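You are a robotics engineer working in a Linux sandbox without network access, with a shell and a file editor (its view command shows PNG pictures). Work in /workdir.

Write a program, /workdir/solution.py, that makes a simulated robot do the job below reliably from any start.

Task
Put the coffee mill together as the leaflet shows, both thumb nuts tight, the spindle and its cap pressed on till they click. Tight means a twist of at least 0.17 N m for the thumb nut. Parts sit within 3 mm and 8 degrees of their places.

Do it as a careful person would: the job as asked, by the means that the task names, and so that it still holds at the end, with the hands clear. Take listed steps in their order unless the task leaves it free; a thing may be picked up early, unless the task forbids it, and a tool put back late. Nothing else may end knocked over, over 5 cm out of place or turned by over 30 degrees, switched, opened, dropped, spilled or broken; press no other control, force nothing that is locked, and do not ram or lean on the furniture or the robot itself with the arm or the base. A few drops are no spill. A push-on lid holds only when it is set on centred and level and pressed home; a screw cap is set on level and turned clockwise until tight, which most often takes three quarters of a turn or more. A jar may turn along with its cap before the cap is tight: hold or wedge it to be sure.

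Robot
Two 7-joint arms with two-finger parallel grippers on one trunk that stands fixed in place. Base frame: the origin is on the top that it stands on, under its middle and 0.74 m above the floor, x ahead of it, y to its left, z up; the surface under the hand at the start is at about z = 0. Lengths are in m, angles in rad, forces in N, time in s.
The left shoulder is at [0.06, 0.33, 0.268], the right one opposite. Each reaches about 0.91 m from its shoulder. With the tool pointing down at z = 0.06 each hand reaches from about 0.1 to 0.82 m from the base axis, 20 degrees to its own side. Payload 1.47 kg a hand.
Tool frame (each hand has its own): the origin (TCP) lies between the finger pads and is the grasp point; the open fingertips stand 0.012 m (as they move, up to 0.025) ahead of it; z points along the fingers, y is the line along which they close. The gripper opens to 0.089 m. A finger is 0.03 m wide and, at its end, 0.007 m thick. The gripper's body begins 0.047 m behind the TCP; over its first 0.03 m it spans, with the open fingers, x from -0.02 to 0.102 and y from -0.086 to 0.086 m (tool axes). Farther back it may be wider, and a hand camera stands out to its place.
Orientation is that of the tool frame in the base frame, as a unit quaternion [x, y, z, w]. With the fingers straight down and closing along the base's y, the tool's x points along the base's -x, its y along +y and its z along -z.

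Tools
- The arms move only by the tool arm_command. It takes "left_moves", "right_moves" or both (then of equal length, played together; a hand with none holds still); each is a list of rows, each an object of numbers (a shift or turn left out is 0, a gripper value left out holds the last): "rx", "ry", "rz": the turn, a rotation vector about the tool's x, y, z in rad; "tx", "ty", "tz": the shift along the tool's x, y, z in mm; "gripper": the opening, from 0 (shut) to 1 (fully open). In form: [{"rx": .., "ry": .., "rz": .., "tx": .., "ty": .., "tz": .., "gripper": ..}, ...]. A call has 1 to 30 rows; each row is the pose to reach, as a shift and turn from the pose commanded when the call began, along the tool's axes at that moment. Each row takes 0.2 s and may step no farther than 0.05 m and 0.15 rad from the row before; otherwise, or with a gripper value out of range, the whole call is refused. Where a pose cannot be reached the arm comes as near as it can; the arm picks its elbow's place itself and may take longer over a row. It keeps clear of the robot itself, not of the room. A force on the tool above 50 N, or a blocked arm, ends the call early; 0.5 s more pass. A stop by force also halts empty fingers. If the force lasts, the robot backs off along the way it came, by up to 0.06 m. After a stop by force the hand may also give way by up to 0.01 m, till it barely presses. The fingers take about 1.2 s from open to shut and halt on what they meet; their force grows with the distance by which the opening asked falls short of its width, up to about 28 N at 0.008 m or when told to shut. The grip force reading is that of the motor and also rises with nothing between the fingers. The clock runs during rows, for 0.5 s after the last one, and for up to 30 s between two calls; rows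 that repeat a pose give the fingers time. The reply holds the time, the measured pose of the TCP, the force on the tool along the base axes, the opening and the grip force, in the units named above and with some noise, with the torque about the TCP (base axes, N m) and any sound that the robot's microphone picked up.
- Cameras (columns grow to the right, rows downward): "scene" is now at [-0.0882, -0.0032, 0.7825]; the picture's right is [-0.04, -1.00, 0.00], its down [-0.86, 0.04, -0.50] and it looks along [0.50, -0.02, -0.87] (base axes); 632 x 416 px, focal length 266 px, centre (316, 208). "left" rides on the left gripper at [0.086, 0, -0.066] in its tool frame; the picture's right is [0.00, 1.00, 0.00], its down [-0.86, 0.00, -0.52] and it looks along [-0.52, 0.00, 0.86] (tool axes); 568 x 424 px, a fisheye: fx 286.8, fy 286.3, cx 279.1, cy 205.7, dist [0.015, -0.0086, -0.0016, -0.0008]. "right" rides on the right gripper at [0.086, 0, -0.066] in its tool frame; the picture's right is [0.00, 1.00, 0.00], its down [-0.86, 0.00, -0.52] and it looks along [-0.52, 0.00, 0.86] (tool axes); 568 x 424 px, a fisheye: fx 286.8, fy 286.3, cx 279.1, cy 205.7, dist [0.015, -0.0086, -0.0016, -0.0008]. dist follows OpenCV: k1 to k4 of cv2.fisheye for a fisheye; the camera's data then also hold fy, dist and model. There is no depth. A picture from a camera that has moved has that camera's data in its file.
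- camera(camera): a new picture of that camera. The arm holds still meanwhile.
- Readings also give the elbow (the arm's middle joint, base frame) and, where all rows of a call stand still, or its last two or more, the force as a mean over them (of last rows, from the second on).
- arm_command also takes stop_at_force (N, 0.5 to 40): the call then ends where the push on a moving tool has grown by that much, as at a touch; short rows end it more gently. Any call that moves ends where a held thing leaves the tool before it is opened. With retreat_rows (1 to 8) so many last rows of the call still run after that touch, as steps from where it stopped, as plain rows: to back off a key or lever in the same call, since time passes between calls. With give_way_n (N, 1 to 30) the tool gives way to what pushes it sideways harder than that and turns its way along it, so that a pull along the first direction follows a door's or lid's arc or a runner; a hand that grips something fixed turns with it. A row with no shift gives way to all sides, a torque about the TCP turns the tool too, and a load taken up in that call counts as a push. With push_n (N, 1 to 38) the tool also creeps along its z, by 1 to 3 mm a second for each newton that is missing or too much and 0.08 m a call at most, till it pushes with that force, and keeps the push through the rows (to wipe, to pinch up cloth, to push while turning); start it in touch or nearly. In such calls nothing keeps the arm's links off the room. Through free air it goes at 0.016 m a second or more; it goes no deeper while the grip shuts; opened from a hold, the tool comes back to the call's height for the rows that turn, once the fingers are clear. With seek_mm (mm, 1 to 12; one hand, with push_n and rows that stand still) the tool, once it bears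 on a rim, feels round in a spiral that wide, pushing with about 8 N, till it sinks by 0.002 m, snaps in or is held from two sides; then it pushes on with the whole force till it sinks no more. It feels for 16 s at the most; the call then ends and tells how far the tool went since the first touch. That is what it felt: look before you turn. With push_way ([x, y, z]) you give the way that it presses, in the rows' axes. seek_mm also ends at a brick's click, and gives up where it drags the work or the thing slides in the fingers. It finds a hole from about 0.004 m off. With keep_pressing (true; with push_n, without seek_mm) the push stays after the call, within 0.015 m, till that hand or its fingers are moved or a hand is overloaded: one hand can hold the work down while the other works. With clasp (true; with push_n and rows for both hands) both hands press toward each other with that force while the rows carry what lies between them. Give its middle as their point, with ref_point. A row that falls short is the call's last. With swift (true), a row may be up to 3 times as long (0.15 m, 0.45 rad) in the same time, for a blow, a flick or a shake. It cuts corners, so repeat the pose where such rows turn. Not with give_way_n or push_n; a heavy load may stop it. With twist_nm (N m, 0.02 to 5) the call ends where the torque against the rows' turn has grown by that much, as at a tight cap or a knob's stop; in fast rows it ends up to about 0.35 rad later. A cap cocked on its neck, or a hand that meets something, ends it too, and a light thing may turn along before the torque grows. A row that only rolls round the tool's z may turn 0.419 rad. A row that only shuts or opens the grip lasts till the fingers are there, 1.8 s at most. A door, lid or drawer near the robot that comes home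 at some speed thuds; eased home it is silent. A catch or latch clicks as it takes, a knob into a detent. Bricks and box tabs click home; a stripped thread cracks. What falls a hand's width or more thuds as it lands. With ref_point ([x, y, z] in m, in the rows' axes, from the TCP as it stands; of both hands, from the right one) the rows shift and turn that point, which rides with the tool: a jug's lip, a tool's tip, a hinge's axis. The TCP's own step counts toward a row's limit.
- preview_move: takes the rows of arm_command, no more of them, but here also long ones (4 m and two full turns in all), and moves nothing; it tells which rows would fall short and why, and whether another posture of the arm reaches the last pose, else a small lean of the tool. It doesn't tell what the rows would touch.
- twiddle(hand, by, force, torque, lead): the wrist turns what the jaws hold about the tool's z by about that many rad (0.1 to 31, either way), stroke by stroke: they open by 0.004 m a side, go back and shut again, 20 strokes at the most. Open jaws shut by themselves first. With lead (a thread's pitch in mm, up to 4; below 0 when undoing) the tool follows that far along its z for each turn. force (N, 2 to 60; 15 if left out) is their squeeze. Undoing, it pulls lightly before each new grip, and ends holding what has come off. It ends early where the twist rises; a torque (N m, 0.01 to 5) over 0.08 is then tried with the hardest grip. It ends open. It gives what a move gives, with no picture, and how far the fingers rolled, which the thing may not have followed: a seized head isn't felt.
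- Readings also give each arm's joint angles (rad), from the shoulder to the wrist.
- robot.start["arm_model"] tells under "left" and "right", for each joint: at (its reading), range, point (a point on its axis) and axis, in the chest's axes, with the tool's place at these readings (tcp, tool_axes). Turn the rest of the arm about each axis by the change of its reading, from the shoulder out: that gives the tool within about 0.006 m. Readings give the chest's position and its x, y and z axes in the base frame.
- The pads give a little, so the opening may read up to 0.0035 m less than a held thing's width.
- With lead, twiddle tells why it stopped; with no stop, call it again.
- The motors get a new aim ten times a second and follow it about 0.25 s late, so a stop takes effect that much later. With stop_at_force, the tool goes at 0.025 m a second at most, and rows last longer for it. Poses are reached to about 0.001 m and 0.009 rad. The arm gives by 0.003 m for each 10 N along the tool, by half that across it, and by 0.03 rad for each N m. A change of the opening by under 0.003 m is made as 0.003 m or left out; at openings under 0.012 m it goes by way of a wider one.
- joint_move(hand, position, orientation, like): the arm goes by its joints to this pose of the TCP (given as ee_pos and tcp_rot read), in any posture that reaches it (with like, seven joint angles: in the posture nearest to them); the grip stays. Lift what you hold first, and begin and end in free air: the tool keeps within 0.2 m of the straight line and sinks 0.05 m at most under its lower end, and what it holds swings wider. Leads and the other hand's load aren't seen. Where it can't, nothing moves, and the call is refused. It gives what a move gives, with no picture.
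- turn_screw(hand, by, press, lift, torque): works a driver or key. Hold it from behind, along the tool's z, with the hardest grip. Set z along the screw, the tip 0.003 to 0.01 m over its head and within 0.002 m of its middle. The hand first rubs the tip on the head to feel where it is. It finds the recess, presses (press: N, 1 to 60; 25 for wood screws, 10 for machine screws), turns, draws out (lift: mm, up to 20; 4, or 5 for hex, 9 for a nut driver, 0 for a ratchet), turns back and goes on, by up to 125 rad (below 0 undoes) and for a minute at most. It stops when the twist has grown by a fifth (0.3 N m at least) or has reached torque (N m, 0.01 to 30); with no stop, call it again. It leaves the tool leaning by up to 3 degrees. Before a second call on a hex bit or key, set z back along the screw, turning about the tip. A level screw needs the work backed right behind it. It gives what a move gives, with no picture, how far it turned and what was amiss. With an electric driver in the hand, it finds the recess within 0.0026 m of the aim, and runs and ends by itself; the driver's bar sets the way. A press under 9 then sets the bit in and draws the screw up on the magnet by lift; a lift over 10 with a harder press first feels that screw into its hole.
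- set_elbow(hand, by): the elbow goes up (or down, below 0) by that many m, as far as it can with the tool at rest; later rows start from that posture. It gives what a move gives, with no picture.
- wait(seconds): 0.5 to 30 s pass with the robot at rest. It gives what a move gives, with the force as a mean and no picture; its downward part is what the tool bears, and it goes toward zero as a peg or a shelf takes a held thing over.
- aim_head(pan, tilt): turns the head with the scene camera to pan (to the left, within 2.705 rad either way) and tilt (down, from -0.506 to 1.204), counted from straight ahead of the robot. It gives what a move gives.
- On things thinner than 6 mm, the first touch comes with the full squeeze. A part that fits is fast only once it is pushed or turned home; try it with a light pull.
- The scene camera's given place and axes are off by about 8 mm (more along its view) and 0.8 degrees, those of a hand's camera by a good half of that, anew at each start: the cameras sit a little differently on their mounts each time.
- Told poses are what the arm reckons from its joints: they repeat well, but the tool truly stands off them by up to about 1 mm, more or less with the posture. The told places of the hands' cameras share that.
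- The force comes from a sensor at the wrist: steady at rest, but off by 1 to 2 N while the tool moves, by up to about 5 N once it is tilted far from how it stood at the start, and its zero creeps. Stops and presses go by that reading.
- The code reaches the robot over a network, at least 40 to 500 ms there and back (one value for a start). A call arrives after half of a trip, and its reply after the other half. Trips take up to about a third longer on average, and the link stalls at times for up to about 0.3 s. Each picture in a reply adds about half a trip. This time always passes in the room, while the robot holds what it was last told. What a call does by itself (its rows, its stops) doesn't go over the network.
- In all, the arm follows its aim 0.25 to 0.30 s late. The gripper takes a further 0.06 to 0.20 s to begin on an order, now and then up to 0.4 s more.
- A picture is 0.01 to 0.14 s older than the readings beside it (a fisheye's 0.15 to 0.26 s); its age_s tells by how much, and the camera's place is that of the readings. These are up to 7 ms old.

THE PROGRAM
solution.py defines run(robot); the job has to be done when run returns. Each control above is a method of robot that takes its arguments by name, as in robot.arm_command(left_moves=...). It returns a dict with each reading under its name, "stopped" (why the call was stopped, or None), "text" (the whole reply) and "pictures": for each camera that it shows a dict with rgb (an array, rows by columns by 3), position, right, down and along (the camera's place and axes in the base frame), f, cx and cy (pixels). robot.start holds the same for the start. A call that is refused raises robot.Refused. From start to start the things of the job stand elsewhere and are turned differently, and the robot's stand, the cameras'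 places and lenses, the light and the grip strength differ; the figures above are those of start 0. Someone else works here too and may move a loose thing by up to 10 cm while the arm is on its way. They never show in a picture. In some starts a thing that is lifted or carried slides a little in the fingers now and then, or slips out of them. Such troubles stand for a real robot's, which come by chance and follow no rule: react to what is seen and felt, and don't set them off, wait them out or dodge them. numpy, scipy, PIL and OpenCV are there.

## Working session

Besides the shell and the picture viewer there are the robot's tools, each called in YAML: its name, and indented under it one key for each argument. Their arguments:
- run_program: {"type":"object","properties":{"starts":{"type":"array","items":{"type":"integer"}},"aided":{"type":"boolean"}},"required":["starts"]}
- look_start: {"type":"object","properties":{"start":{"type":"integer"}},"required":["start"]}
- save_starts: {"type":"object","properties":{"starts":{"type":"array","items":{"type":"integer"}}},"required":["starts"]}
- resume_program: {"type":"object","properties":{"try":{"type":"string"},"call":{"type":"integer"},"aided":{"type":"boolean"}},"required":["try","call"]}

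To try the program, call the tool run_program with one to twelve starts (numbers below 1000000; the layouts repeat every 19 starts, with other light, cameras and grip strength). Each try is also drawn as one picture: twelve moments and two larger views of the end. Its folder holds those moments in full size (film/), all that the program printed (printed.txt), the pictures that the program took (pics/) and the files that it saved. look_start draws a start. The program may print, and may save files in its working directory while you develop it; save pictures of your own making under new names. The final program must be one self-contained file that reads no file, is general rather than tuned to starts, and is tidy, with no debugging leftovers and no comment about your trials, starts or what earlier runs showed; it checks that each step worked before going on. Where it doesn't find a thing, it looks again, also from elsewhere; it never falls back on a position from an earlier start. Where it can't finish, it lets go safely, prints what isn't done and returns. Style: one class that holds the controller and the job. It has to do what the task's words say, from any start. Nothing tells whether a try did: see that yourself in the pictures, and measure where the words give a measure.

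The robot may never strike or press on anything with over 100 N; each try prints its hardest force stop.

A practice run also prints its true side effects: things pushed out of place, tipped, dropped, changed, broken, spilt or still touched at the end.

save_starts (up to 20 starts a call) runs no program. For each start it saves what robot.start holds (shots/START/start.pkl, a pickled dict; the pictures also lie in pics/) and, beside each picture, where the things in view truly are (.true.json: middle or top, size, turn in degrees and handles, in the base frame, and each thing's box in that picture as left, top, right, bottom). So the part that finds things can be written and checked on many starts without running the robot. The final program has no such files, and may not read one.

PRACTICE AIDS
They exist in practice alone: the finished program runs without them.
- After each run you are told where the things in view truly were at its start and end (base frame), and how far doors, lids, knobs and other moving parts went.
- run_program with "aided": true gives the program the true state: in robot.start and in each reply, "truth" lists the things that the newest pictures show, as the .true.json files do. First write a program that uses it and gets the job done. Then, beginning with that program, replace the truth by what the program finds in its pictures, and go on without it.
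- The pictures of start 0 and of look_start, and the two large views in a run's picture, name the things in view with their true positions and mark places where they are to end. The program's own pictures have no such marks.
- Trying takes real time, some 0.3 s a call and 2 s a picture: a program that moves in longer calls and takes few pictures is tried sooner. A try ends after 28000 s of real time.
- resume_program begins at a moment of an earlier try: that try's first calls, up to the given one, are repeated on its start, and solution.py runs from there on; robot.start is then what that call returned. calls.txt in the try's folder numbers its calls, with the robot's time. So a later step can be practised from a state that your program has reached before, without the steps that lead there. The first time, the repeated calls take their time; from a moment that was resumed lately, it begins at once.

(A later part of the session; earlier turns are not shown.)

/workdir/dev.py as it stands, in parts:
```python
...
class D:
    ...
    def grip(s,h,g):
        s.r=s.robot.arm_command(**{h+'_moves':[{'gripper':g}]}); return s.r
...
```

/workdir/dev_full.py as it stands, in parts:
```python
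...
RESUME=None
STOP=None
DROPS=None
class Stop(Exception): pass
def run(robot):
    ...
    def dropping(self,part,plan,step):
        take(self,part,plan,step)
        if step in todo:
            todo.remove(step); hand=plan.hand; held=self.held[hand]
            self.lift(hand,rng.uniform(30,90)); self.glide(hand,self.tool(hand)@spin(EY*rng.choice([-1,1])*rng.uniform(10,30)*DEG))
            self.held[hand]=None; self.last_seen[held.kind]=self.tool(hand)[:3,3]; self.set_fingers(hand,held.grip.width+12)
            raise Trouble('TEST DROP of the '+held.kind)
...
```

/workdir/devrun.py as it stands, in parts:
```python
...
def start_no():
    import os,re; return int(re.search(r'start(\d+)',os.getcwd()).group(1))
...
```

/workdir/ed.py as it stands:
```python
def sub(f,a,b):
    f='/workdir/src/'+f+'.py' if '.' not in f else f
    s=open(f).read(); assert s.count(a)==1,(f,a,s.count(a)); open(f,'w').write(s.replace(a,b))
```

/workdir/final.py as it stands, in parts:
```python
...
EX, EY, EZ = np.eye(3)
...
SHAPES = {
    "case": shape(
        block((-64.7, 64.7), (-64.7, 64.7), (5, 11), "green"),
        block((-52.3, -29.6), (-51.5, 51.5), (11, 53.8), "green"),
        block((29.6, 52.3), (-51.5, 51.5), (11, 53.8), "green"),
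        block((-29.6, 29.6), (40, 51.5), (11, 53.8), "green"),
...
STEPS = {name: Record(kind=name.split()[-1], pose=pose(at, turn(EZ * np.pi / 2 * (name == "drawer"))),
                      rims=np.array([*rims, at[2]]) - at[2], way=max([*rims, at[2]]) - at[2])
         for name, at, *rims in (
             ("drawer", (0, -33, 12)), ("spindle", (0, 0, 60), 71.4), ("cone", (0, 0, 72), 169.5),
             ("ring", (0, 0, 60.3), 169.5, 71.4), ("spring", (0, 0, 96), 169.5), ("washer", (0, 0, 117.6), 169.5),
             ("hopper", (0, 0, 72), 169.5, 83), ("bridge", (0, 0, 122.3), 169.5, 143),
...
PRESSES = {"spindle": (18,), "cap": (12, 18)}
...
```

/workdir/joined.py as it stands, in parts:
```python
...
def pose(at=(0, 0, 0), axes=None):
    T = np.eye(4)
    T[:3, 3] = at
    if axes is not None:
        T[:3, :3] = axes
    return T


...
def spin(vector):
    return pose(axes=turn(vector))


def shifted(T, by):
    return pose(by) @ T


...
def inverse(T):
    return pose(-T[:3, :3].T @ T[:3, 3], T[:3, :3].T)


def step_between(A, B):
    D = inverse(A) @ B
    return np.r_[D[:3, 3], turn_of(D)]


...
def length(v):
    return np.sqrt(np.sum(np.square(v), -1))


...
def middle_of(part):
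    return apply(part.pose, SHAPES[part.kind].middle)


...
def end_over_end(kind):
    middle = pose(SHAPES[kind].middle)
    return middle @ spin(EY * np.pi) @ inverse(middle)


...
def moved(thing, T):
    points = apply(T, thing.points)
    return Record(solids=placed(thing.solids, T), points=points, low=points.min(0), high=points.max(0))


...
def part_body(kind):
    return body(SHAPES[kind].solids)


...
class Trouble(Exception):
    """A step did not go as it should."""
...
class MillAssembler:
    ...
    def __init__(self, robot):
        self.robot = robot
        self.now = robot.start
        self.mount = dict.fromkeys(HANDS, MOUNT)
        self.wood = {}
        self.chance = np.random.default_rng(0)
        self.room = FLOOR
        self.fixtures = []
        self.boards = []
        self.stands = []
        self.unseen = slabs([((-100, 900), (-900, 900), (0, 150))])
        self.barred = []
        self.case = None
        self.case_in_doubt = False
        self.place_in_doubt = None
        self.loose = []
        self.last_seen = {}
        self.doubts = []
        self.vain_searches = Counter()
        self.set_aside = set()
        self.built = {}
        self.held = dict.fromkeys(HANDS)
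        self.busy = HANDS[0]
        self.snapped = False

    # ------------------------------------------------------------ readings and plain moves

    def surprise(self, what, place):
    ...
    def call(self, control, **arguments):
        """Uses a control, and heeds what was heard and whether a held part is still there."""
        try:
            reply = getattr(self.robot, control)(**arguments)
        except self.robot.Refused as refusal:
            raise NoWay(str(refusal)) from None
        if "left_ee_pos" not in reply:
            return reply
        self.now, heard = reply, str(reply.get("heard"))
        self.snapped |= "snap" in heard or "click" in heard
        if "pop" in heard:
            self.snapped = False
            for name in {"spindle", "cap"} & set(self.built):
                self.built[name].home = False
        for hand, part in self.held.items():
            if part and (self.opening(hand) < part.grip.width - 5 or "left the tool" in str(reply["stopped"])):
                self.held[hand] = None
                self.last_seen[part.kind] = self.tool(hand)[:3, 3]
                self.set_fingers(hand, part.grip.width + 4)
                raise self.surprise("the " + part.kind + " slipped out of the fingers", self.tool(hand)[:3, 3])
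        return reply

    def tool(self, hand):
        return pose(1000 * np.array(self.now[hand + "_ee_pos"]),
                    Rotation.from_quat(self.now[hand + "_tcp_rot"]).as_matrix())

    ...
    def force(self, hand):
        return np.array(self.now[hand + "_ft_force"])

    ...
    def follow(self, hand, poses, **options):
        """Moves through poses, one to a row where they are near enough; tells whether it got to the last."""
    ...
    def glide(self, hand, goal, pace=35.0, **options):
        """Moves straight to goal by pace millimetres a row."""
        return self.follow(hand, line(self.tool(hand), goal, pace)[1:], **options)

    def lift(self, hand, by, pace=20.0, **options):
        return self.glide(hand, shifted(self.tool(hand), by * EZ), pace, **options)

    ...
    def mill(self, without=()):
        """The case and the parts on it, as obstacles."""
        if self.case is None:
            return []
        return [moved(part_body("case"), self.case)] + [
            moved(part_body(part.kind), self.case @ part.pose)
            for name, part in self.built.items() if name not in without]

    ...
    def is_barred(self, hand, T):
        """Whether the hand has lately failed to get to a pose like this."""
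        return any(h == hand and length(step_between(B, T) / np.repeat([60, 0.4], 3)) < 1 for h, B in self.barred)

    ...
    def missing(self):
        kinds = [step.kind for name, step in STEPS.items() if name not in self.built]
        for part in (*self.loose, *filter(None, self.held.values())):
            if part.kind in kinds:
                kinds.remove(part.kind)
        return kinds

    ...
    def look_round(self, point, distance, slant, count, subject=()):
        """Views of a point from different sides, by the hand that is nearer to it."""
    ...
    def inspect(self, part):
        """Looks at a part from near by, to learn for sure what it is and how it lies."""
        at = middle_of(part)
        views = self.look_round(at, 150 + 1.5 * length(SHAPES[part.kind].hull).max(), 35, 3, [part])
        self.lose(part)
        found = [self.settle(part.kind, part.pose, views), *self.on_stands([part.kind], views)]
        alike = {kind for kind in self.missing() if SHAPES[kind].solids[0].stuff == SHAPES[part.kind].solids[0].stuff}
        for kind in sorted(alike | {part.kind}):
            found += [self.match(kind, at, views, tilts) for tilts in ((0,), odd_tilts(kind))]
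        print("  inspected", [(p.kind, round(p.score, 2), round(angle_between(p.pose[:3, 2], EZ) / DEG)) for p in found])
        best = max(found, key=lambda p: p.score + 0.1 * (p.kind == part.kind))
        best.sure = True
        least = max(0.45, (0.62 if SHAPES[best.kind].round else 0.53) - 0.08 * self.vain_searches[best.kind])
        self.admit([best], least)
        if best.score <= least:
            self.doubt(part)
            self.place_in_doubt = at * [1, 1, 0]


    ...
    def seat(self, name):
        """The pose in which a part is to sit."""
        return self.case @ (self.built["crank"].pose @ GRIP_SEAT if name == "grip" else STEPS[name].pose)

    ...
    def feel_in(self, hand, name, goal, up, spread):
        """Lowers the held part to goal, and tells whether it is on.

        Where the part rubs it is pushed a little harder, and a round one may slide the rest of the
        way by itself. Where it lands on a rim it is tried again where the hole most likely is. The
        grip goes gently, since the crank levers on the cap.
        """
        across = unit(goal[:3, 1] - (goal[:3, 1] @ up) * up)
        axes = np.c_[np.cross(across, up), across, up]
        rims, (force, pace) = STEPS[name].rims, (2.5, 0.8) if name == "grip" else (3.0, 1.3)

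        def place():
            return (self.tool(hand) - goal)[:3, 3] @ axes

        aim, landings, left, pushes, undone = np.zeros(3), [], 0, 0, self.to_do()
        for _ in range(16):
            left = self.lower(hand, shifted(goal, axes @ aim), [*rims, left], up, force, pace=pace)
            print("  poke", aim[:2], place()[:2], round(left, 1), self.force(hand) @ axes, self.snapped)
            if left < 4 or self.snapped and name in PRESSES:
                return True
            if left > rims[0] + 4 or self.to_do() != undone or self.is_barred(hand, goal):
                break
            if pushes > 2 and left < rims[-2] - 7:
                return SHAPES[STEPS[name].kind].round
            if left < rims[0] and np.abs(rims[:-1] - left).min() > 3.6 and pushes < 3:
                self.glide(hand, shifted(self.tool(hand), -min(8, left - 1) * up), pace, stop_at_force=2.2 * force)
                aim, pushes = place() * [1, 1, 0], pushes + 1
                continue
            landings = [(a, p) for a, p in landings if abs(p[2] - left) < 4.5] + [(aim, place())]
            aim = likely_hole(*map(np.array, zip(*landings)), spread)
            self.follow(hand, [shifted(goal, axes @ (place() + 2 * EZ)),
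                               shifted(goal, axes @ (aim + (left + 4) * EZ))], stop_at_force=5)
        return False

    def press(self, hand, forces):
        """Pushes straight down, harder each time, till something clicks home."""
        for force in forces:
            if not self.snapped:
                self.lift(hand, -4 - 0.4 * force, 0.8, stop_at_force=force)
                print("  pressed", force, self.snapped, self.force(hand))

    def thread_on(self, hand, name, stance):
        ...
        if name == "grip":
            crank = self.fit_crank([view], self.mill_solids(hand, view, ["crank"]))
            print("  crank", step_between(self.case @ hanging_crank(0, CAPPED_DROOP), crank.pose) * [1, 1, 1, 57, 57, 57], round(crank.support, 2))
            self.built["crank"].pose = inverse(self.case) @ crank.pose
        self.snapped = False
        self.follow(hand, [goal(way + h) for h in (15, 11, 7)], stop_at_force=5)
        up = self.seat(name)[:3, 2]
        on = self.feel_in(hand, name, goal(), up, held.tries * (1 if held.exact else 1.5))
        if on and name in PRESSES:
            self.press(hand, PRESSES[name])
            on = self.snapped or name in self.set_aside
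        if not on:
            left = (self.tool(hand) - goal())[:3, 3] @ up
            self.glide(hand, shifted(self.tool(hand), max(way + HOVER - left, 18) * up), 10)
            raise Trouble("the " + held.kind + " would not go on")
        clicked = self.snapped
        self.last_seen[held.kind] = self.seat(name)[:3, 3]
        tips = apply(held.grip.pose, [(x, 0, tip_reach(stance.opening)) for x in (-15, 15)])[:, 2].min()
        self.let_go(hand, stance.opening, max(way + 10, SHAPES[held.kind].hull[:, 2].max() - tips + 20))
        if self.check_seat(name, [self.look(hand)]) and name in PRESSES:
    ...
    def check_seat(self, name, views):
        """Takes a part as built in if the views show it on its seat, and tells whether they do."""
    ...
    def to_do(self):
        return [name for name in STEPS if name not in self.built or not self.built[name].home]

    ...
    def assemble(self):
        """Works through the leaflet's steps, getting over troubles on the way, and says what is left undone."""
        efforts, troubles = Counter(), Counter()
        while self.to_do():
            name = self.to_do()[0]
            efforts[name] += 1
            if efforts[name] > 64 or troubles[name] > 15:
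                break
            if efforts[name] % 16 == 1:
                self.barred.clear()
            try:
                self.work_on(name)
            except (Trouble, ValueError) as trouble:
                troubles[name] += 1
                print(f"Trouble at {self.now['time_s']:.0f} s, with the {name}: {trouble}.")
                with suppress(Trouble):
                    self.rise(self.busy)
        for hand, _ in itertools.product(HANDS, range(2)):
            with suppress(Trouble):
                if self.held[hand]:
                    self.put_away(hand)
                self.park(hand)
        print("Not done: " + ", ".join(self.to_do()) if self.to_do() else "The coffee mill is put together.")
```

```bash
cd /workdir && for r in 031_start43 031_start103; do echo == $r; grep -n -i -E "snap|pop|click|pressed|on top|checkpoint" runs/$r/log.txt | cut -c1-220 | head -50; done
```

```text
== 031_start43
65:--- checkpoint drawer after call 72 t 137.7
108:--- checkpoint spindle after call 109 t 241.2
425:359 t=745.7 arm_command right {'stop_at_force': 18, 'rows': 14, 'last': {'tx': 11.2, 'ty': 0.06, 'tz': -0.04}} p [353.7, -63.4, 131.8] F [0.5, 5.3, -3.9] M [-0.19, 0.12, 0.27] o 0.0 g 17.8 heard: snap stopped in row 
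460:  pressed 22 False [-0.7 -1.   1.5]
462:  pressed 32 False [ 0.  -0.1  1.3]
463:  on top -0.05855455602568327
465:--- checkpoint cone after call 383 t 799.4
493:--- checkpoint ring after call 405 t 842.5
522:--- checkpoint spring after call 428 t 897.4
549:--- checkpoint washer after call 449 t 932.9
579:--- checkpoint hopper after call 472 t 970.8
618:--- checkpoint bridge after call 505 t 1041.4
646:--- checkpoint first nut after call 527 t 1080.4
691:--- checkpoint second nut after call 564 t 1267.4
778:--- checkpoint collar after call 639 t 1600.7
820:--- checkpoint crank after call 676 t 1665.5
849:--- checkpoint cap after call 699 t 1702.7
879:  pressed 12 False [-1.1 -0.7  0.6]
881:  pressed 18 False [-2.9 -4.6 12.3]
908:  pressed 12 False [-0.8  0.6  1.3]
910:  pressed 18 False [0.3 1.9 1.4]
951:  pressed 12 False [-2.9 -1.8 11.7]
953:  pressed 18 False [-7.4 -7.1 27.2]
966:  pressed 22 False [-2.  -1.2  2.7]
968:  pressed 32 False [-2.1 -1.1  2.7]
969:  on top -0.8554962026363739
971:--- checkpoint grip after call 789 t 1873.0
== 031_start103
58:--- checkpoint drawer after call 70 t 146.9
123:--- checkpoint spindle after call 126 t 297.2
294:  pressed 18 False [ 0.5 -0.8  1.9]
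306:293 t=684.3 arm_command left {'stop_at_force': 18, 'rows': 14, 'last': {'tx': 3.63, 'ty': 0.03, 'tz': 10.6}} p [187.3, 62.9, 177.8] F [-1.2, 2.4, 2.3] M [0.1, -0.03, -0.03] o 8.0 g 28.2 heard: snap stopped in row 10 
307:  pressed 18 True [-1.2  2.4  2.3]
312:--- checkpoint cone after call 297 t 688.6
345:--- checkpoint ring after call 323 t 741.0
373:--- checkpoint spring after call 345 t 800.9
1013:--- checkpoint washer after call 1038 t 2337.1
1059:--- checkpoint hopper after call 1072 t 2401.4
1166:--- checkpoint bridge after call 1170 t 2647.5
1193:--- checkpoint first nut after call 1191 t 2689.8
1238:--- checkpoint second nut after call 1227 t 2902.8
1312:--- checkpoint collar after call 1289 t 3219.2
1362:--- checkpoint crank after call 1330 t 3293.8
1396:--- checkpoint cap after call 1356 t 3343.9
1423:  pressed 12 False [-0.2  0.4  2. ]
1425:  pressed 18 False [-1.5  4.4 17.8]
1452:  pressed 12 False [ 0.1 -0.2  2.1]
1454:  pressed 18 False [-0.1 -1.   2. ]
1508:  pressed 12 False [0.7 0.7 1.9]
1510:  pressed 18 False [0.4 1.4 1.8]
1523:  pressed 22 False [0.3 0.1 2.3]
1525:  pressed 32 False [0.5 0.1 2.9]
1526:  on top -0.1531813440675478
1528:--- checkpoint grip after call 1453 t 3550.4
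```

```bash
cd /workdir && sed -n 108,225p runs/031_start43/log.txt | cut -c1-200
```

```text
--- checkpoint spindle after call 109 t 241.2
  plan spindle | spindle spindle left 0 81.5 0.4
110 t=243.6 arm_command left {'rows': 1, 'last': {'gripper': 0.25}} p [333.3, 8.6, 105.4] F [0.3, -0.1, 0.3] M [0.02, 0.04, 0.01] o 21.9 g 0.1 
111 t=244.9 arm_command left {'rows': 3, 'last': {'tz': -74.6}} p [333.4, 8.6, 181.2] F [0.2, -0.2, 0.3] M [0.01, 0.02, 0.01] o 21.9 g 0.0 
112 t=247.1 joint_move left {} p [443.0, 55.9, 179.5] F [0.2, -0.1, 0.3] M [0.0, 0.03, 0.01] o 21.9 g 0.1 
113 t=248.1 arm_command left {'rows': 1, 'last': {'tx': 0.03, 'ty': -0.18, 'tz': 27.63}} p [442.9, 55.3, 152.3] F [0.2, 0.2, 0.3] M [-0.02, 0.03, 0.02] o 21.9 g 0.1 
115 camera left shot 25
  located spindle [ 0.18 -1.15 -0.  ] 0.48 0.55
116 t=250.7 arm_command left {'rows': 1, 'last': {'tx': 0.76, 'ty': 0.14, 'tz': 25.53}} p [442.7, 55.0, 127.4] F [0.4, 0.0, 0.3] M [0.0, 0.04, 0.01] o 21.9 g 0.0 
117 t=252.9 arm_command left {'stop_at_force': 6, 'rows': 7, 'last': {'tx': 0.21, 'ty': 1.04, 'tz': 30.53}} p [441.7, 55.3, 96.1] F [0.6, 0.0, 0.4] M [0.0, 0.07, 0.01] o 21.9 g 0.1 
118 t=254.5 arm_command left {'rows': 1, 'last': {'gripper': 0.0}} p [441.8, 55.2, 96.4] F [0.5, -0.1, 0.5] M [0.0, 0.04, 0.01] o 8.1 g 24.0 
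  grasp off [ 0.25 -0.16  0.47] opening 8.1 8
120 camera left shot 26
    TRUE hold spindle [-1.06 -0.35 -0.25] tilt 0 0.3 
121 t=257.6 arm_command left {'rows': 4, 'last': {'tx': -0.18, 'ty': 0.16, 'tz': -55.0}} p [441.9, 55.7, 151.0] F [0.3, -0.1, -0.3] M [0.01, 0.02, 0.01] o 8.1 g 24.1 
122 t=259.2 arm_command left {'rows': 2, 'last': {'tx': -0.23, 'ty': 0.2, 'tz': -69.0}} p [441.5, 56.7, 220.0] F [0.1, 0.0, -0.4] M [0.0, 0.01, 0.01] o 8.1 g 23.9 
123 t=261.4 joint_move left {} p [343.3, -88.6, 219.6] F [0.5, 0.5, -0.3] M [-0.08, 0.06, 0.01] o 8.1 g 23.8 
124 t=263.4 arm_command left {'rows': 2, 'last': {'tx': 1.04, 'ty': 0.11, 'tz': 40.8}} p [341.7, -89.9, 179.4] F [0.1, 0.0, -0.2] M [-0.01, 0.02, 0.01] o 8.1 g 23.9 
126 camera left shot 27
    TRUE hold spindle [-0.58 -0.65 12.65] tilt 0 0.3 SLID
  case [ 0.29 -0.18  0.29] 0.53
  in hand [-0.02  0.11  0.08 -0.09 -0.  ] [ 1.21  0.1   1.85 -0.65  0.  ] 0.03 0.03
127 t=266.6 arm_command left {'stop_at_force': 5, 'rows': 3, 'last': {'tx': -0.61, 'ty': 0.71, 'tz': 12.51, 'rz': -0.01}} p [341.7, -88.7, 166.9] F [0.6, -0.2, 0.0] M [-0.04, 0.04, 0.01] o 8.1 g 23.7 
128 t=268.1 arm_command left {'stop_at_force': 3.0, 'rows': 14, 'last': {'tx': 0.03, 'ty': -0.31, 'tz': 22.6}} p [342.1, -89.0, 162.5] F [0.6, -0.1, 0.6] M [-0.04, 0.04, 0.02] o 8.1 g 23.4 stopped in 
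  poke [0. 0.] [ 0.08 -0.18] 14.1 [ 0.43 -0.43  0.6 ] False
129 t=269.3 arm_command left {'stop_at_force': 5, 'rows': 2, 'last': {'tx': 0.89, 'ty': 0.2, 'tz': -4.0, 'rx': 0.01}} p [341.3, -89.7, 166.4] F [1.1, 0.9, -0.2] M [0.02, -0.03, 0.01] o 8.1 g 23.5 
130 t=271.1 arm_command left {'stop_at_force': 3.0, 'rows': 15, 'last': {'tx': -0.08, 'ty': 0.27, 'tz': 21.7}} p [341.3, -89.2, 162.4] F [0.6, 0.1, 0.4] M [-0.05, 0.04, 0.01] o 8.1 g 24.0 stopped in r
  poke [-0.8  0. ] [-0.69  0.12] 14.0 [ 0.55 -0.27  0.4 ] False
131 t=272.3 arm_command left {'stop_at_force': 5, 'rows': 2, 'last': {'tx': -1.25, 'ty': 0.26, 'tz': -4.01, 'ry': -0.01}} p [341.8, -88.1, 166.3] F [0.3, -0.9, -0.6] M [-0.12, 0.02, 0.01] o 8.1 g 24.1
132 t=274.1 arm_command left {'stop_at_force': 3.0, 'rows': 15, 'last': {'tx': -0.26, 'ty': -0.29, 'tz': 21.7, 'rz': -0.01}} p [342.1, -88.9, 162.5] F [0.4, -0.6, 0.5] M [-0.05, 0.03, 0.02] o 8.1 g 24
  poke [0.6 0.4] [ 0.14 -0.1 ] 14.1 [-0.02 -0.72  0.5 ] False
133 t=275.3 arm_command left {'stop_at_force': 5, 'rows': 2, 'last': {'tx': 0.12, 'ty': 0.91, 'tz': -4.0}} p [342.0, -87.7, 166.7] F [0.7, -1.5, -0.8] M [-0.15, 0.03, 0.01] o 8.1 g 23.7 
134 t=276.8 arm_command left {'stop_at_force': 3.0, 'rows': 15, 'last': {'tx': 0.78, 'ty': -0.09, 'tz': 21.7}} p [341.3, -88.3, 164.2] F [1.3, -0.8, -0.8] M [-0.13, -0.05, 0.0] o 8.1 g 23.5 stopped in
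  poke [0.  0.8] [-0.16  0.86] 15.8 [ 0.6  -1.41 -0.8 ] False
135 t=278.0 arm_command left {'rows': 2, 'last': {'tx': -0.1, 'ty': -0.03, 'tz': -18.0}} p [341.0, -88.1, 183.2] F [0.5, 0.1, -0.4] M [-0.02, 0.08, 0.01] o 8.1 g 24.2 
Trouble at 278 s, with the spindle: the spindle would not go on.
136 t=281.4 arm_command left {'stop_at_force': 15, 'rows': 3, 'last': {'tx': -0.21, 'ty': 0.03, 'tz': -46.8}} p [341.4, -87.8, 229.4] F [0.5, 0.1, -0.2] M [-0.03, 0.06, 0.01] o 8.1 g 23.4 
137 t=285.0 joint_move left {} p [342.6, -89.4, 178.5] F [0.3, 0.1, -0.3] M [-0.02, 0.05, 0.01] o 8.1 g 23.9 
139 camera left shot 28
    TRUE hold spindle [-0.1   0.04 12.87] tilt 0 0.3 SLID
  case [-0.41  0.27 -0.02] 0.53
  in hand [-0.41 -0.5   0.06  0.01 -0.  ] [  4.99  -0.47 -12.13  -3.22   0.  ] 0.1 -0.04
140 t=288.2 arm_command left {'stop_at_force': 5, 'rows': 3, 'last': {'tx': 0.35, 'ty': -0.38, 'tz': 11.73, 'ry': 0.01}} p [342.9, -88.5, 166.9] F [0.4, 0.1, -0.1] M [-0.02, 0.05, 0.01] o 8.1 g 24.0 
141 t=289.5 arm_command left {'stop_at_force': 3.0, 'rows': 14, 'last': {'tx': 0.18, 'ty': 0.4, 'tz': 22.6, 'ry': -0.01}} p [343.1, -89.5, 162.6] F [0.6, 0.4, 0.3] M [-0.01, 0.07, 0.01] o 8.1 g 23.6 s
  poke [0. 0.] [-0.26  0.37] 14.2 [-0.38 -0.61  0.3 ] False
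142 t=290.8 arm_command left {'stop_at_force': 5, 'rows': 2, 'last': {'tx': -1.28, 'ty': -0.38, 'tz': -3.99, 'rz': 0.01}} p [342.2, -88.3, 166.6] F [0.4, -0.3, -0.3] M [-0.08, 0.04, 0.0] o 8.1 g 24.0 
143 t=292.6 arm_command left {'stop_at_force': 3.0, 'rows': 15, 'last': {'tx': -0.06, 'ty': 0.42, 'tz': 21.7, 'ry': -0.01}} p [341.8, -88.4, 162.7] F [0.7, -0.1, 0.9] M [-0.01, 0.06, 0.01] o 8.1 g 23.
  poke [1. 0.] [ 1.38 -0.09] 14.3 [-0.68 -0.2   0.9 ] False
144 t=293.9 arm_command left {'stop_at_force': 5, 'rows': 2, 'last': {'tx': 1.36, 'ty': -0.71, 'tz': -4.01}} p [343.3, -88.4, 166.0] F [-0.5, 0.1, -0.7] M [-0.01, 0.14, 0.02] o 8.1 g 23.7 
145 t=295.9 arm_command left {'stop_at_force': 3.0, 'rows': 15, 'last': {'tx': 0.18, 'ty': -0.12, 'tz': 21.7, 'ry': 0.01}} p [343.6, -89.2, 162.5] F [0.2, 0.1, 0.6] M [-0.07, 0.04, 0.02] o 8.1 g 23.7 
  poke [ 0.  -0.8] [-0.59 -0.12] 14.1 [-0.14 -0.17  0.6 ] False
146 t=297.2 arm_command left {'stop_at_force': 5, 'rows': 2, 'last': {'tx': -0.95, 'ty': -0.71, 'tz': -4.01, 'ry': -0.01, 'rz': 0.01}} p [342.9, -87.7, 166.4] F [0.8, -1.3, -0.4] M [-0.15, 0.05, 0.01]
147 t=299.1 arm_command left {'stop_at_force': 3.0, 'rows': 15, 'last': {'tx': 0.21, 'ty': 0.31, 'tz': 21.7}} p [343.1, -88.2, 162.4] F [0.3, -0.3, 0.9] M [-0.08, 0.05, 0.02] o 8.1 g 23.9 stopped in r
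  poke [ 0.4 -0.8] [ 0.28 -0.82] 14.0 [-0.4   0.15  0.9 ] False
148 t=300.5 arm_command left {'stop_at_force': 5, 'rows': 2, 'last': {'tx': -0.36, 'ty': 1.41, 'tz': -4.0, 'ry': 0.01, 'rz': 0.01}} p [342.5, -88.8, 166.0] F [0.5, 0.7, -0.1] M [-0.05, 0.1, 0.02] o 8.
149 t=302.4 arm_command left {'stop_at_force': 3.0, 'rows': 15, 'last': {'tx': -0.07, 'ty': 0.63, 'tz': 21.7}} p [342.3, -89.2, 162.8] F [0.9, 1.2, 0.5] M [0.06, 0.04, 0.01] o 8.1 g 23.6 stopped in ro
  poke [0.6 0.6] [0.59 0.43] 14.4 [-0.32 -1.47  0.5 ] False
150 t=303.7 arm_command left {'stop_at_force': 5, 'rows': 2, 'last': {'tx': 1.4, 'ty': -1.63, 'tz': -3.99}} p [343.8, -88.9, 166.4] F [-0.1, 0.7, -0.3] M [0.03, 0.15, 0.01] o 8.1 g 24.0 
151 t=305.6 arm_command left {'stop_at_force': 3.0, 'rows': 15, 'last': {'tx': 0.31, 'ty': -0.81, 'tz': 21.7, 'ry': 0.01, 'rz': 0.01}} p [344.5, -88.7, 162.6] F [0.3, -0.4, 0.5] M [-0.03, 0.1, 0.01] o
  poke [-0.8 -1.2] [-1.2  -0.94] 14.2 [-0.44  0.24  0.5 ] False
152 t=306.9 arm_command left {'stop_at_force': 5, 'rows': 2, 'last': {'tx': 1.8, 'ty': 1.75, 'tz': -4.0}} p [345.1, -89.9, 166.2] F [0.0, 0.9, -0.4] M [0.06, 0.13, 0.02] o 8.1 g 24.1 
153 t=308.7 arm_command left {'stop_at_force': 3.0, 'rows': 15, 'last': {'tx': 0.8, 'ty': 0.93, 'tz': 21.7}} p [346.0, -91.1, 162.8] F [0.4, 0.6, 0.6] M [0.04, 0.03, 0.01] o 8.1 g 23.6 stopped in row 
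  poke [-3.   0.8] [-3.57  0.61] 14.4 [-0.11 -0.71  0.6 ] False
154 t=310.1 arm_command left {'stop_at_force': 5, 'rows': 2, 'last': {'tx': -1.93, 'ty': -0.23, 'tz': -4.01, 'ry': -0.01, 'rz': 0.01}} p [344.5, -90.3, 166.2] F [2.0, 1.1, -0.3] M [0.09, -0.07, 0.02] 
155 t=311.8 arm_command left {'stop_at_force': 3.0, 'rows': 15, 'last': {'tx': -0.22, 'ty': -0.08, 'tz': 21.7}} p [343.9, -89.6, 162.6] F [1.2, 0.6, 0.7] M [0.02, 0.04, 0.01] o 8.1 g 24.6 stopped in r
  poke [-1.6  0.4] [-1.03  0.12] 14.2 [-0.84 -1.04  0.7 ] False
156 t=313.2 arm_command left {'stop_at_force': 5, 'rows': 2, 'last': {'tx': -1.26, 'ty': -2.12, 'tz': -4.0, 'ry': 0.01}} p [343.7, -88.3, 166.2] F [0.3, -1.1, -0.6] M [-0.11, 0.09, 0.01] o 8.1 g 23.9 
157 t=315.2 arm_command left {'stop_at_force': 3.0, 'rows': 15, 'last': {'tx': -0.56, 'ty': -1.06, 'tz': 21.7}} p [344.0, -87.9, 162.7] F [0.6, -1.5, 0.5] M [-0.19, 0.07, 0.02] o 8.1 g 23.5 stopped in
  poke [ 0.2 -2. ] [-0.42 -1.46] 14.3 [-1.17  1.11  0.5 ] False
158 t=316.5 arm_command left {'stop_at_force': 5, 'rows': 2, 'last': {'tx': 0.39, 'ty': 2.68, 'tz': -3.99}} p [342.8, -89.3, 166.8] F [0.5, 0.9, -0.2] M [0.01, 0.11, 0.01] o 8.1 g 24.0 
159 t=318.2 arm_command left {'stop_at_force': 3.0, 'rows': 15, 'last': {'tx': 0.97, 'ty': 1.05, 'tz': 21.69, 'rx': -0.01}} p [343.1, -89.9, 162.7] F [0.9, 1.2, 0.4] M [0.05, 0.03, 0.02] o 8.1 g 24.0 
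  poke [-0.8  1.2] [-0.43  0.73] 14.3 [-0.32 -1.47  0.4 ] False
160 t=319.5 arm_command left {'stop_at_force': 5, 'rows': 2, 'last': {'tx': 1.78, 'ty': -0.93, 'tz': -4.0}} p [345.0, -90.9, 166.5] F [-0.1, 1.7, -0.8] M [0.13, 0.07, 0.01] o 8.1 g 24.2 
161 t=321.4 arm_command left {'stop_at_force': 3.0, 'rows': 15, 'last': {'tx': -0.32, 'ty': -1.01, 'tz': 21.7}} p [345.3, -89.5, 163.1] F [0.4, 0.4, 0.6] M [0.01, 0.05, 0.01] o 8.1 g 23.6 stopped in r
  poke [-2.2 -0.2] [-2.26 -0.55] 14.7 [-0.2  -0.53  0.6 ] False
162 t=322.8 arm_command left {'stop_at_force': 5, 'rows': 2, 'last': {'tx': -5.86, 'ty': 0.74, 'tz': -4.0, 'rx': 0.01, 'rz': 0.01}} p [340.0, -87.5, 167.4] F [1.5, 0.1, -0.4] M [-0.05, -0.07, 0.01] o 
163 t=324.6 arm_command left {'stop_at_force': 3.0, 'rows': 16, 'last': {'tx': -0.24, 'ty': 0.46, 'tz': 23.0}} p [339.4, -87.7, 162.8] F [0.7, 0.3, 0.9] M [0.01, 0.02, 0.02] o 8.1 g 23.8 stopped in ro
  poke [3.6 0.2] [3.85 0.27] 14.4 [-0.51 -0.56  0.9 ] False
164 t=326.0 arm_command left {'stop_at_force': 5, 'rows': 2, 'last': {'tx': 2.05, 'ty': 0.51, 'tz': -4.0}} p [340.6, -88.4, 166.1] F [0.5, 2.5, -1.2] M [0.17, 0.09, 0.02] o 8.1 g 23.0 
165 t=327.5 arm_command left {'stop_at_force': 3.0, 'rows': 15, 'last': {'tx': 0.88, 'ty': 0.35, 'tz': 21.69, 'ry': 0.01, 'rz': 0.01}} p [342.2, -89.6, 164.7] F [0.9, 1.7, -0.3] M [0.16, -0.01, 0.02] 
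  poke [1.8 0.8] [0.51 0.83] 16.3 [-0.11 -1.92 -0.3 ] False
166 t=328.7 arm_command left {'rows': 2, 'last': {'tx': 0.11, 'ty': 0.01, 'tz': -18.0}} p [341.2, -89.5, 182.4] F [0.5, 0.2, -0.6] M [-0.03, 0.06, 0.0] o 8.1 g 24.2 
Trouble at 329 s, with the spindle: the spindle would not go on.
167 t=331.4 arm_command left {'stop_at_force': 15, 'rows': 3, 'last': {'tx': 0.25, 'ty': 0.24, 'tz': -47.6}} p [340.8, -89.6, 230.0] F [0.4, 0.3, -0.2] M [-0.05, 0.06, 0.01] o 8.1 g 23.7 
168 t=333.7 joint_move left {} p [342.5, -89.3, 178.4] F [0.3, 0.2, -0.1] M [-0.04, 0.04, 0.02] o 8.1 g 24.1 
170 camera left shot 29
    TRUE hold spindle [-0.1   0.29 12.58] tilt 1 0.1 SLID
  case [-0.13  0.05  0.07] 0.44
  in hand [-0.34 -0.14  0.07 -0.03  0.  ] [  0.56  -0.25 -12.62   0.13  -0.  ] 0.09 -0.09
171 t=336.9 arm_command left {'stop_at_force': 5, 'rows': 3, 'last': {'tx': 0.05, 'ty': -0.44, 'tz': 11.45}} p [343.0, -89.0, 166.7] F [0.4, 0.0, -0.2] M [0.0, 0.05, 0.02] o 8.1 g 24.0 
172 t=338.3 arm_command left {'stop_at_force': 3.0, 'rows': 14, 'last': {'tx': 0.51, 'ty': 0.09, 'tz': 22.6, 'rz': -0.01}} p [342.8, -89.6, 163.0] F [0.4, 0.3, 0.6] M [-0.01, 0.07, 0.02] o 8.1 g 23.8 
  poke [0. 0.] [-0.1   0.13] 14.6 [ 0.26 -0.43  0.6 ] False
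173 t=339.7 arm_command left {'stop_at_force': 5, 'rows': 2, 'last': {'tx': -1.3, 'ty': -0.13, 'tz': -4.0}} p [342.8, -88.6, 166.6] F [1.1, -0.4, -0.2] M [-0.07, 0.17, 0.0] o 8.1 g 24.2 
174 t=341.6 arm_command left {'stop_at_force': 3.0, 'rows': 15, 'last': {'tx': -0.33, 'ty': -0.01, 'tz': 21.7}} p [343.0, -88.6, 163.0] F [-0.2, -0.2, 0.7] M [-0.02, 0.1, 0.01] o 8.1 g 23.8 stopped in
  poke [1.2 0. ] [ 0.88 -0.16] 14.6 [-0.18  0.22  0.7 ] False
175 t=342.9 arm_command left {'stop_at_force': 5, 'rows': 2, 'last': {'tx': 0.89, 'ty': -1.07, 'tz': -3.99, 'rx': -0.01}} p [343.8, -89.0, 166.4] F [-0.7, 0.8, -0.3] M [0.06, 0.15, 0.0] o 8.1 g 24.0 
176 t=344.6 arm_command left {'stop_at_force': 3.0, 'rows': 15, 'last': {'tx': 0.44, 'ty': -0.37, 'tz': 21.7}} p [344.0, -89.4, 164.0] F [-0.5, -0.1, -0.7] M [-0.03, 0.15, 0.02] o 8.1 g 23.8 stopped i
  poke [ 0.  -1.2] [-0.01 -1.08] 15.6 [-0.05  0.51 -0.7 ] False
177 t=345.7 arm_command left {'rows': 2, 'last': {'tx': -0.06, 'ty': 0.1, 'tz': -18.0}} p [344.7, -89.3, 182.8] F [0.3, 0.2, -0.3] M [-0.03, 0.03, 0.01] o 8.1 g 24.3 
Trouble at 346 s, with the spindle: the spindle would not go on.
178 t=348.4 arm_command left {'stop_at_force': 15, 'rows': 3, 'last': {'tx': -0.06, 'ty': -0.07, 'tz': -47.2}} p [344.5, -88.9, 229.8] F [0.3, 0.0, -0.5] M [-0.01, 0.04, 0.0] o 8.1 g 24.0 
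179 t=350.3 arm_command left {'rows': 1, 'last': {'tx': -0.04, 'ty': -0.04, 'tz': -30.2}} p [343.7, -89.0, 259.4] F [0.3, 0.4, -0.5] M [-0.06, 0.03, 0.03] o 8.1 g 24.1 
180 t=354.1 joint_move left {} p [184.6, -64.0, 259.6] F [0.5, 0.1, -0.3] M [-0.02, 0.08, 0.01] o 8.1 g 23.5 
181 t=355.7 arm_command left {'rows': 4, 'last': {'tx': 0.16, 'ty': -0.23, 'tz': 122.73}} p [184.7, -63.1, 137.0] F [0.3, 0.2, -0.1] M [-0.04, 0.04, 0.02] o 8.1 g 23.9 
182 t=358.8 arm_command left {'stop_at_force': 2.5, 'rows': 22, 'last': {'tx': -0.16, 'ty': 0.43, 'tz': 52.8}} p [184.5, -64.0, 101.7] F [0.2, 0.5, 0.6] M [-0.02, 0.07, 0.02] o 8.1 g 24.2 stopped in r
183 t=360.2 arm_command left {'rows': 1, 'last': {'gripper': 0.23}} p [184.5, -64.1, 101.6] F [0.4, 0.2, 0.2] M [-0.04, 0.05, 0.02] o 20.0 g 0.1 
184 t=361.6 arm_command left {'rows': 3, 'last': {'tx': 0.04, 'ty': -0.09, 'tz': -50.0}} p [184.5, -63.9, 152.6] F [0.2, 0.4, 0.1] M [-0.06, 0.03, 0.01] o 20.0 g 0.0 
185 t=362.6 arm_command left {'rows': 1, 'last': {'tz': -27.4}} p [184.3, -64.2, 179.2] F [0.6, 0.2, 0.1] M [-0.02, 0.09, 0.01] o 20.0 g 0.1 
186 t=367.6 joint_move left {} p [310.1, 325.3, 459.2] F [0.4, 0.2, 0.1] M [-0.04, 0.06, 0.02] o 20.0 g 0.1 
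187 t=371.1 joint_move right {} p [271.1, -43.9, 266.1] F [-0.3, -1.2, 0.2] M [0.21, -0.04, -0.01] o 88.8 g 0.0 
189 camera right shot 30
190 t=375.1 joint_move right {} p [143.6, 15.3, 265.7] F [-0.5, -0.7, 0.0] M [0.13, -0.06, 0.01] o 88.8 g 0.0 
192 camera right shot 31
193 t=378.9 joint_move right {} p [150.1, -82.2, 295.4] F [-0.4, -0.6, 0.4] M [0.11, -0.05, 0.02] o 88.8 g 0.1 
194 t=380.6 joint_move right {} p [105.3, -106.5, 266.0] F [-0.4, -0.9, 0.3] M [0.15, -0.05, 0.01] o 88.8 g 0.0 
196 camera right shot 32
  inspected [('spindle', -0.73, 1), ('spindle', -0.1, 0), ('spindle', 0.09, 0), ('spindle', 0.54, 90)]
    TRUE spindle [0.142, -0.02, 0.004] tilt 90 | believed []
```

```bash
cd /workdir && cp -r src src_bak8 && cat > e1.py <<'EOF'
from ed import sub
# 1. the spindle has a right way up
sub('c_parts','''SAME_BOTH_ENDS = ("spindle", "ring", "spring", "washer", "collar", "bridge")
''','''
# The parts that may go on either way up. The spindle looks alike at both ends, but only its top takes the cap.
SAME_BOTH_ENDS = ("ring", "spring", "washer", "collar", "bridge")
''')
sub('i_parts','''T @ end_over_end(kind) if kind in SAME_BOTH_ENDS and T[2, 2] < 0 else T''',
 '''T @ end_over_end(kind) if kind in ("spindle", *SAME_BOTH_ENDS) and T[2, 2] < 0 else T''')
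sub('i_parts','''                self.loose.append(part)

    def find_parts''','''                self.loose.append(part)
                if part.kind == "spindle" and "spindle" in self.last_seen:
                    self.tell_ends(part, self.last_seen["spindle"])

    def tell_ends(self, spindle, before):
        """Takes for the spindle's top the end that points as it did before, or the way that it has toppled."""
        way = (before[:3, 2] + (middle_of(spindle) - before[:3, 3]) / 150) * [1, 1, 0] + 0.05 * EZ
        if spindle.pose[:3, 2] @ way < 0:
            spindle.pose = spindle.pose @ end_over_end("spindle")

    def find_parts''')
sub('g_motion','''                self.last_seen[part.kind] = self.tool(hand)[:3, 3]
''','''                self.last_seen[part.kind] = self.tool(hand) @ part.hold
''')
sub('j_search','''self.last_seen[part.kind] = middle_of(part)''','''self.last_seen[part.kind] = part.pose''')
sub('j_search','''self.look_round(self.last_seen[kind] * [1, 1, 0], 300, 22, 2)''','''self.look_round(self.last_seen[kind][:3, 3] * [1, 1, 0], 300, 22, 2)''')
sub('l_work','''        self.last_seen[held.kind] = self.seat(name)[:3, 3]
''','''        self.last_seen[held.kind] = self.seat(name)
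''')
# 3. a part lost over its seat may be on it
sub('l_work','''        kind, seat = STEPS[name].kind, self.seat(name)[:3, 3]
        if kind in self.missing() and length((self.last_seen.get(kind, seat + 99) - seat)[:2]) < 30:
            if self.check_seat(name, self.look_round(seat + 10 * EZ, 170, 45, 2)):
                return
''','''        if self.may_be_seated(name):
            if self.check_seat(name, self.look_round(self.seat(name)[:3, 3] + 10 * EZ, 170, 45, 2)):
                return
''')
sub('l_work','''raise Trouble("no grip was found for the " + kind)''','''raise Trouble("no grip was found for the " + part.kind)''')
sub('g_motion','''    def loose_bodies(self, without=()):''','''    def may_be_seated(self, name):
        """Whether the part for a step has gone missing right over its seat."""
        kind = STEPS[name].kind
        return (kind in self.last_seen and kind in self.missing()
                and length((self.last_seen[kind] - self.seat(name))[:2, 3]) < 30)

    def loose_bodies(self, without=()):''')
sub('g_motion','''        return [*self.room, *self.unseen, *self.fixtures, *KEEP_OFF[hand], *self.mill(), arm,
''','''        seated = [moved(part_body(STEPS[name].kind), self.seat(name))
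                  for name in self.to_do()[:1] if self.may_be_seated(name)]
        return [*self.room, *self.unseen, *self.fixtures, *KEEP_OFF[hand], *self.mill(), *seated, arm,
''')
# 2. spindle in its socket by feel
sub('l_work','''    def feel_in(self, hand, name, goal, up, spread):''','''    def is_in_socket(self, hand):
        """Whether the held spindle, raised a little, meets a wall to either side."""
        raised = shifted(self.tool(hand), 2.5 * EZ)
        self.follow(hand, [raised])
        walled = not any(self.glide(hand, raised @ pose(side * EY), 1.3, stop_at_force=2.5) for side in (4, -4))
        print("  socket", walled, step_between(raised, self.tool(hand))[:3], self.force(hand))
        self.follow(hand, [raised])
        return walled

    def feel_in(self, hand, name, goal, up, spread):''')
sub('l_work','''            if left > rims[0] + 4 or self.to_do() != undone or self.is_barred(hand, goal):
                break
''','''            if left > rims[0] + (20 if name == "spindle" else 4) or self.to_do() != undone or self.is_barred(hand, goal):
                break
''')
EOF
python e1.py; grep -n "last_seen" src/*.py dev_full.py devrun.py | cut -c1-170
```

```text
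src/g_motion.py:28:        self.last_seen = {}
src/g_motion.py:61:                self.last_seen[part.kind] = self.tool(hand) @ part.hold
src/g_motion.py:124:        return (kind in self.last_seen and kind in self.missing()
src/g_motion.py:125:                and length((self.last_seen[kind] - self.seat(name))[:2, 3]) < 30)
src/i_parts.py:190:                if part.kind == "spindle" and "spindle" in self.last_seen:
src/i_parts.py:191:                    self.tell_ends(part, self.last_seen["spindle"])
src/j_search.py:40:        self.last_seen[part.kind] = part.pose
src/j_search.py:76:            elif kind in self.last_seen:
src/j_search.py:77:                views += self.look_round(self.last_seen[kind][:3, 3] * [1, 1, 0], 300, 22, 2)
src/l_work.py:245:        self.last_seen[held.kind] = self.seat(name)
dev_full.py:24:            self.held[hand]=None; self.last_seen[held.kind]=self.tool(hand)[:3,3]; self.set_fingers(hand,held.grip.width+12)
```

```bash
cd /workdir && cat > e2.py <<'EOF'
from ed import sub
sub('l_work','''        rims, (force, pace) = STEPS[name].rims, (2.5, 0.8) if name == "grip" else (3.0, 1.3)
''','''        rims, (force, pace) = STEPS[name].rims, (2.5, 0.8) if name == "grip" else (3.0, 1.3)
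        highest = rims[0] + (20 if name == "spindle" else 4)
''')
sub('l_work','''            if left < 4 or self.snapped and name in PRESSES:
                return True
            if left > rims[0] + (20 if name == "spindle" else 4) or self.to_do() != undone or self.is_barred(hand, goal):
                break
''','''            landing = place()
            if left < 4 or self.snapped and name in PRESSES or name == "spindle" and self.is_in_socket(hand):
                return True
            if left > highest or self.to_do() != undone or self.is_barred(hand, goal):
                break
''')
sub('l_work','''if abs(p[2] - left) < 4.5] + [(aim, place())]''','''if abs(p[2] - left) < 4.5] + [(aim, landing)]''')
sub('l_work','''shifted(goal, axes @ (place() + 2 * EZ)),''','''shifted(goal, axes @ (landing + 2 * EZ)),''')
sub('l_work','''        if on and name in PRESSES:
            self.press(hand, PRESSES[name])
            on = self.snapped or name in self.set_aside
''','''        if on and name in PRESSES and abs(held.grip.lean) < 50:
            self.press(hand, PRESSES[name])
            on = self.snapped or (self.is_in_socket(hand) if name == "spindle" else name in self.set_aside)
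''')
# 4. honest report
sub('g_motion','''        self.snapped |= "snap" in heard or "click" in heard
''','''        if "snap" in heard or "click" in heard:
            self.snapped = True
            self.clicked.update(self.to_do()[:1])
''')
sub('g_motion','''        self.snapped = False

    # ----''','''        self.snapped = False
        self.clicked = set()

    # ----''')
sub('l_work','''        print("Not done: " + ", ".join(self.to_do()) if self.to_do() else "The coffee mill is put together.")''',
'''        undone = self.to_do() + [name + "'s click" for name in PRESSES if name not in (*self.clicked, *self.to_do())]
        print("Not done: " + ", ".join(undone) + "." if undone else "The coffee mill is put together.")''')
# 5. thin parts
sub('j_search','''        least = max(0.45, (0.62 if SHAPES[best.kind].round else 0.53) - 0.08 * self.vain_searches[best.kind])
''','''        plain = SHAPES[best.kind].round and best.kind not in ("spindle", "spring")
        least = max(0.45, (0.62 if plain else 0.53) - 0.08 * self.vain_searches[best.kind])
''')
sub('dev_full.py','''self.last_seen[held.kind]=self.tool(hand)[:3,3];''','''self.last_seen[held.kind]=self.tool(hand)@held.hold;''')
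EOF
python e2.py; python build.py; cat devrun.py; for r in runs/03[01]_*; do awk '/checkpoint spindle/{f=1} /checkpoint cone/{f=0} f&&/  poke/{n++} END{printf "%d ",n}' $r/log.txt; done
```

```text
2330 lines; prints: 2
from lib import *
import traceback
class Rec:
    """wraps a robot: logs calls, keeps pictures with the readings"""
    def __init__(s,robot): s._r=robot; s.start=robot.start; s.Refused=robot.Refused; s.last=robot.start; s.shots=[]; s.n=0; s.truth={}; s.log=open('log.txt','w'); s.tag=''; s._t(robot.start)
    def _t(s,r):
        if r.get('truth'): s.latest=r['truth']
    def __getattr__(s,name):
        def f(**k):
            try: r=getattr(s._r,name)(**k)
            except s.Refused as e:
                print('REFUSED',name,str(e)[:200],file=s.log,flush=True); raise
            s.n+=1; s._t(r)
            if 'left_ee_pos' in r: s.last=r
            h=k.get('hand') or k.get('camera') or ('left' if 'left_moves' in k else 'right' if 'right_moves' in k else None)
            if name=='camera':
                p=dict(r['pictures'][k['camera']]); p.update(hand=k['camera'],now={a:b for a,b in s.last.items() if a not in('pictures','text','truth')},truth=r.get('truth'),n=s.n,tag=s.tag)
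                p['png']=cv2.imencode('.png',p.pop('rgb'))[1]
                s.shots.append(p); print(s.n,'camera',h,'shot',len(s.shots)-1,file=s.log,flush=True)
                m=s.__dict__.get('m')
                if m is not None and h!='scene':
                    import copy
                    p['ctx']=copy.deepcopy(dict(held={a:b and Record(**{**vars(b),'view':None}) for a,b in m.held.items()},case=m.case,built=m.built,mount=m.mount,wood=m.wood))
                    if m.held[h] and r.get('truth'):
                        k=m.held[h].kind; T=m.tool(h); want=apply(m.held[h].hold,SHAPES[k].middle)
                        for t in r['truth']:
                            c=apply(inverse(T),1000*np.array(t['centre']))
                            if NAMES.get(t['name'])==k and length(c-want)<40: print('    TRUE hold',k,c-want,'tilt',t['tilt'],round(angle_between((T@m.held[h].hold)[:3,2],EZ)/DEG,1),'SLID' if length((c-want)[[0,2]])>2.5 else '',file=s.log,flush=True)
            elif name!='wait' and h:
                ex=[l for l in r['text'].split('\n') if not l.startswith(('left_','right_','chest','head','time_s','right joints','left joints'))]
                opt={a:b for a,b in k.items() if not a.endswith('_moves') and a not in('hand','position','orientation','like')}
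                if h+'_moves' in k: opt['rows']=len(k[h+'_moves']); opt['last']={a:round(b,2) for a,b in k[h+'_moves'][-1].items() if abs(b)>.005 or a=='gripper'}
                if 'left_ee_pos' in r: print(s.n,f"t={r['time_s']}",name,h,opt,'p',np.round(np.array(r[h+'_ee_pos'])*1000,1).tolist(),'F',r[h+'_ft_force'],'M',r[h+'_moment'],'o',round(r[h+'_opening']*1000,1),'g',r[h+'_gripper_force'],' '.join(ex)[:400],file=s.log,flush=True)
                else: print(s.n,name,h,r['text'][:300],file=s.log,flush=True)
            return r
        return f
    def save(s):
        pickle.dump(s.shots,open('shots.pkl','wb'))
def load_shots(path):
    S=pickle.load(open(path+'/shots.pkl','rb'))
    for p in S:
        if 'png' in p: p['rgb']=cv2.imdecode(p['png'],1)
    return S
def shot_view(p,mount=None):
    h=p['hand']; v=make_view(p,h)
    if h=='scene': v.camera=v.told; return v
    n=p['now']; v.tool=pose(1000*np.array(n[h+'_ee_pos']),Rotation.from_quat(n[h+'_tcp_rot']).as_matrix())
    v.camera=v.tool@(MOUNT if mount is None else mount[h]); v.blinds=placed(gripper(round(1000*n[h+'_opening'])),v.tool); del v.blinds[1:5]
    return v
class Fake:
    class Refused(Exception): pass
    def __init__(s,st): s.start=st
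LAY=pickle.load(open('/workdir/layouts.pkl','rb'))
def lay(s,name): return [t for t in LAY[s%19] if NAMES.get(t['name'],t['name'])==name]
def truth_part(t):
    n=NAMES[t['name']]
    return Record(kind=n,pose=truth_pose(t),tilt=t['tilt'],views=[])
def truth_world(m,s):
    L=LAY[s%19]
    m.loose=[truth_part(t) for t in L if t['name'] in NAMES and 'case' not in t['name']]
    g=lambda k:[p for p in m.loose if p.kind==k][0].pose
    R=turn(EZ*heading_of(g('bridge')[:3,0])); A=pose(g('bridge')[:3,3]*[1,1,0]-R@[-45,80,0],R)
    a=heading_of(g('spindle')[:3,3]-g('washer')[:3,3])-np.arctan2(150,85); R=turn(EZ*a); B=pose(g('spindle')[:3,3]*[1,1,0]-R@[80,80,0],R)
    m.fixtures+=[moved(part_body('crank board'),A),moved(part_body('burr board'),B)]; m.unseen=[]; m.boards=[A,B]
def checkpoint(m,rec,name):
    st={k:v for k,v in vars(m).items() if k not in('robot','now')}
    st['loose']=[Record(**{**vars(p),'views':[],'sure':p.sure and p.level}) for p in m.loose]
    pickle.dump(st,open(f'state_{name.replace(" ","_")}.pkl','wb')); print('--- checkpoint',name,'after call',rec.n,'t',m.now['time_s'],file=rec.log,flush=True)
def restore(m,path): vars(m).update(pickle.load(open(path,'rb')))
def start_no():
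    import os,re; return int(re.search(r'start(\d+)',os.getcwd()).group(1))
def fix_opening(m,s):
    if m.case[:3,0]@truth_pose(lay(s,'case')[0])[:3,0]<0: m.case=m.case@spin(EZ*np.pi)
1 3 1 29 0 5 1 3 4 2 1 1 1 1 2 2 1 1 30 1 
```

```bash
cd /workdir && python - <<'EOF'
s=open('dev_full.py').read()
s=s.replace("STOP=None","STOP='cone'").replace("DROPS=None","DROPS=['spindle']\nSLIDE={107:12.6,108:10,109:5}")
s=s.replace("""            self.lift(hand,rng.uniform(30,90)); self.glide(hand,self.tool(hand)@spin(EY*rng.choice([-1,1])*rng.uniform(10,30)*DEG))
""","""            if start_no() in SLIDE:
                held.hold=held.hold@pose(SLIDE[start_no()]*EZ); held.grip=Record(**{**vars(held.grip),'pose':inverse(held.hold)}); return
            self.lift(hand,rng.uniform(-15,40)); self.glide(hand,shifted(self.tool(hand),np.r_[rng.normal(size=2)*12,0])@spin(EY*rng.normal()*3*DEG))
""")
open('dev_sp.py','w').write(s)
EOF
cp dev_sp.py solution.py; python -c "import lib"
```

```text
(no output)
```

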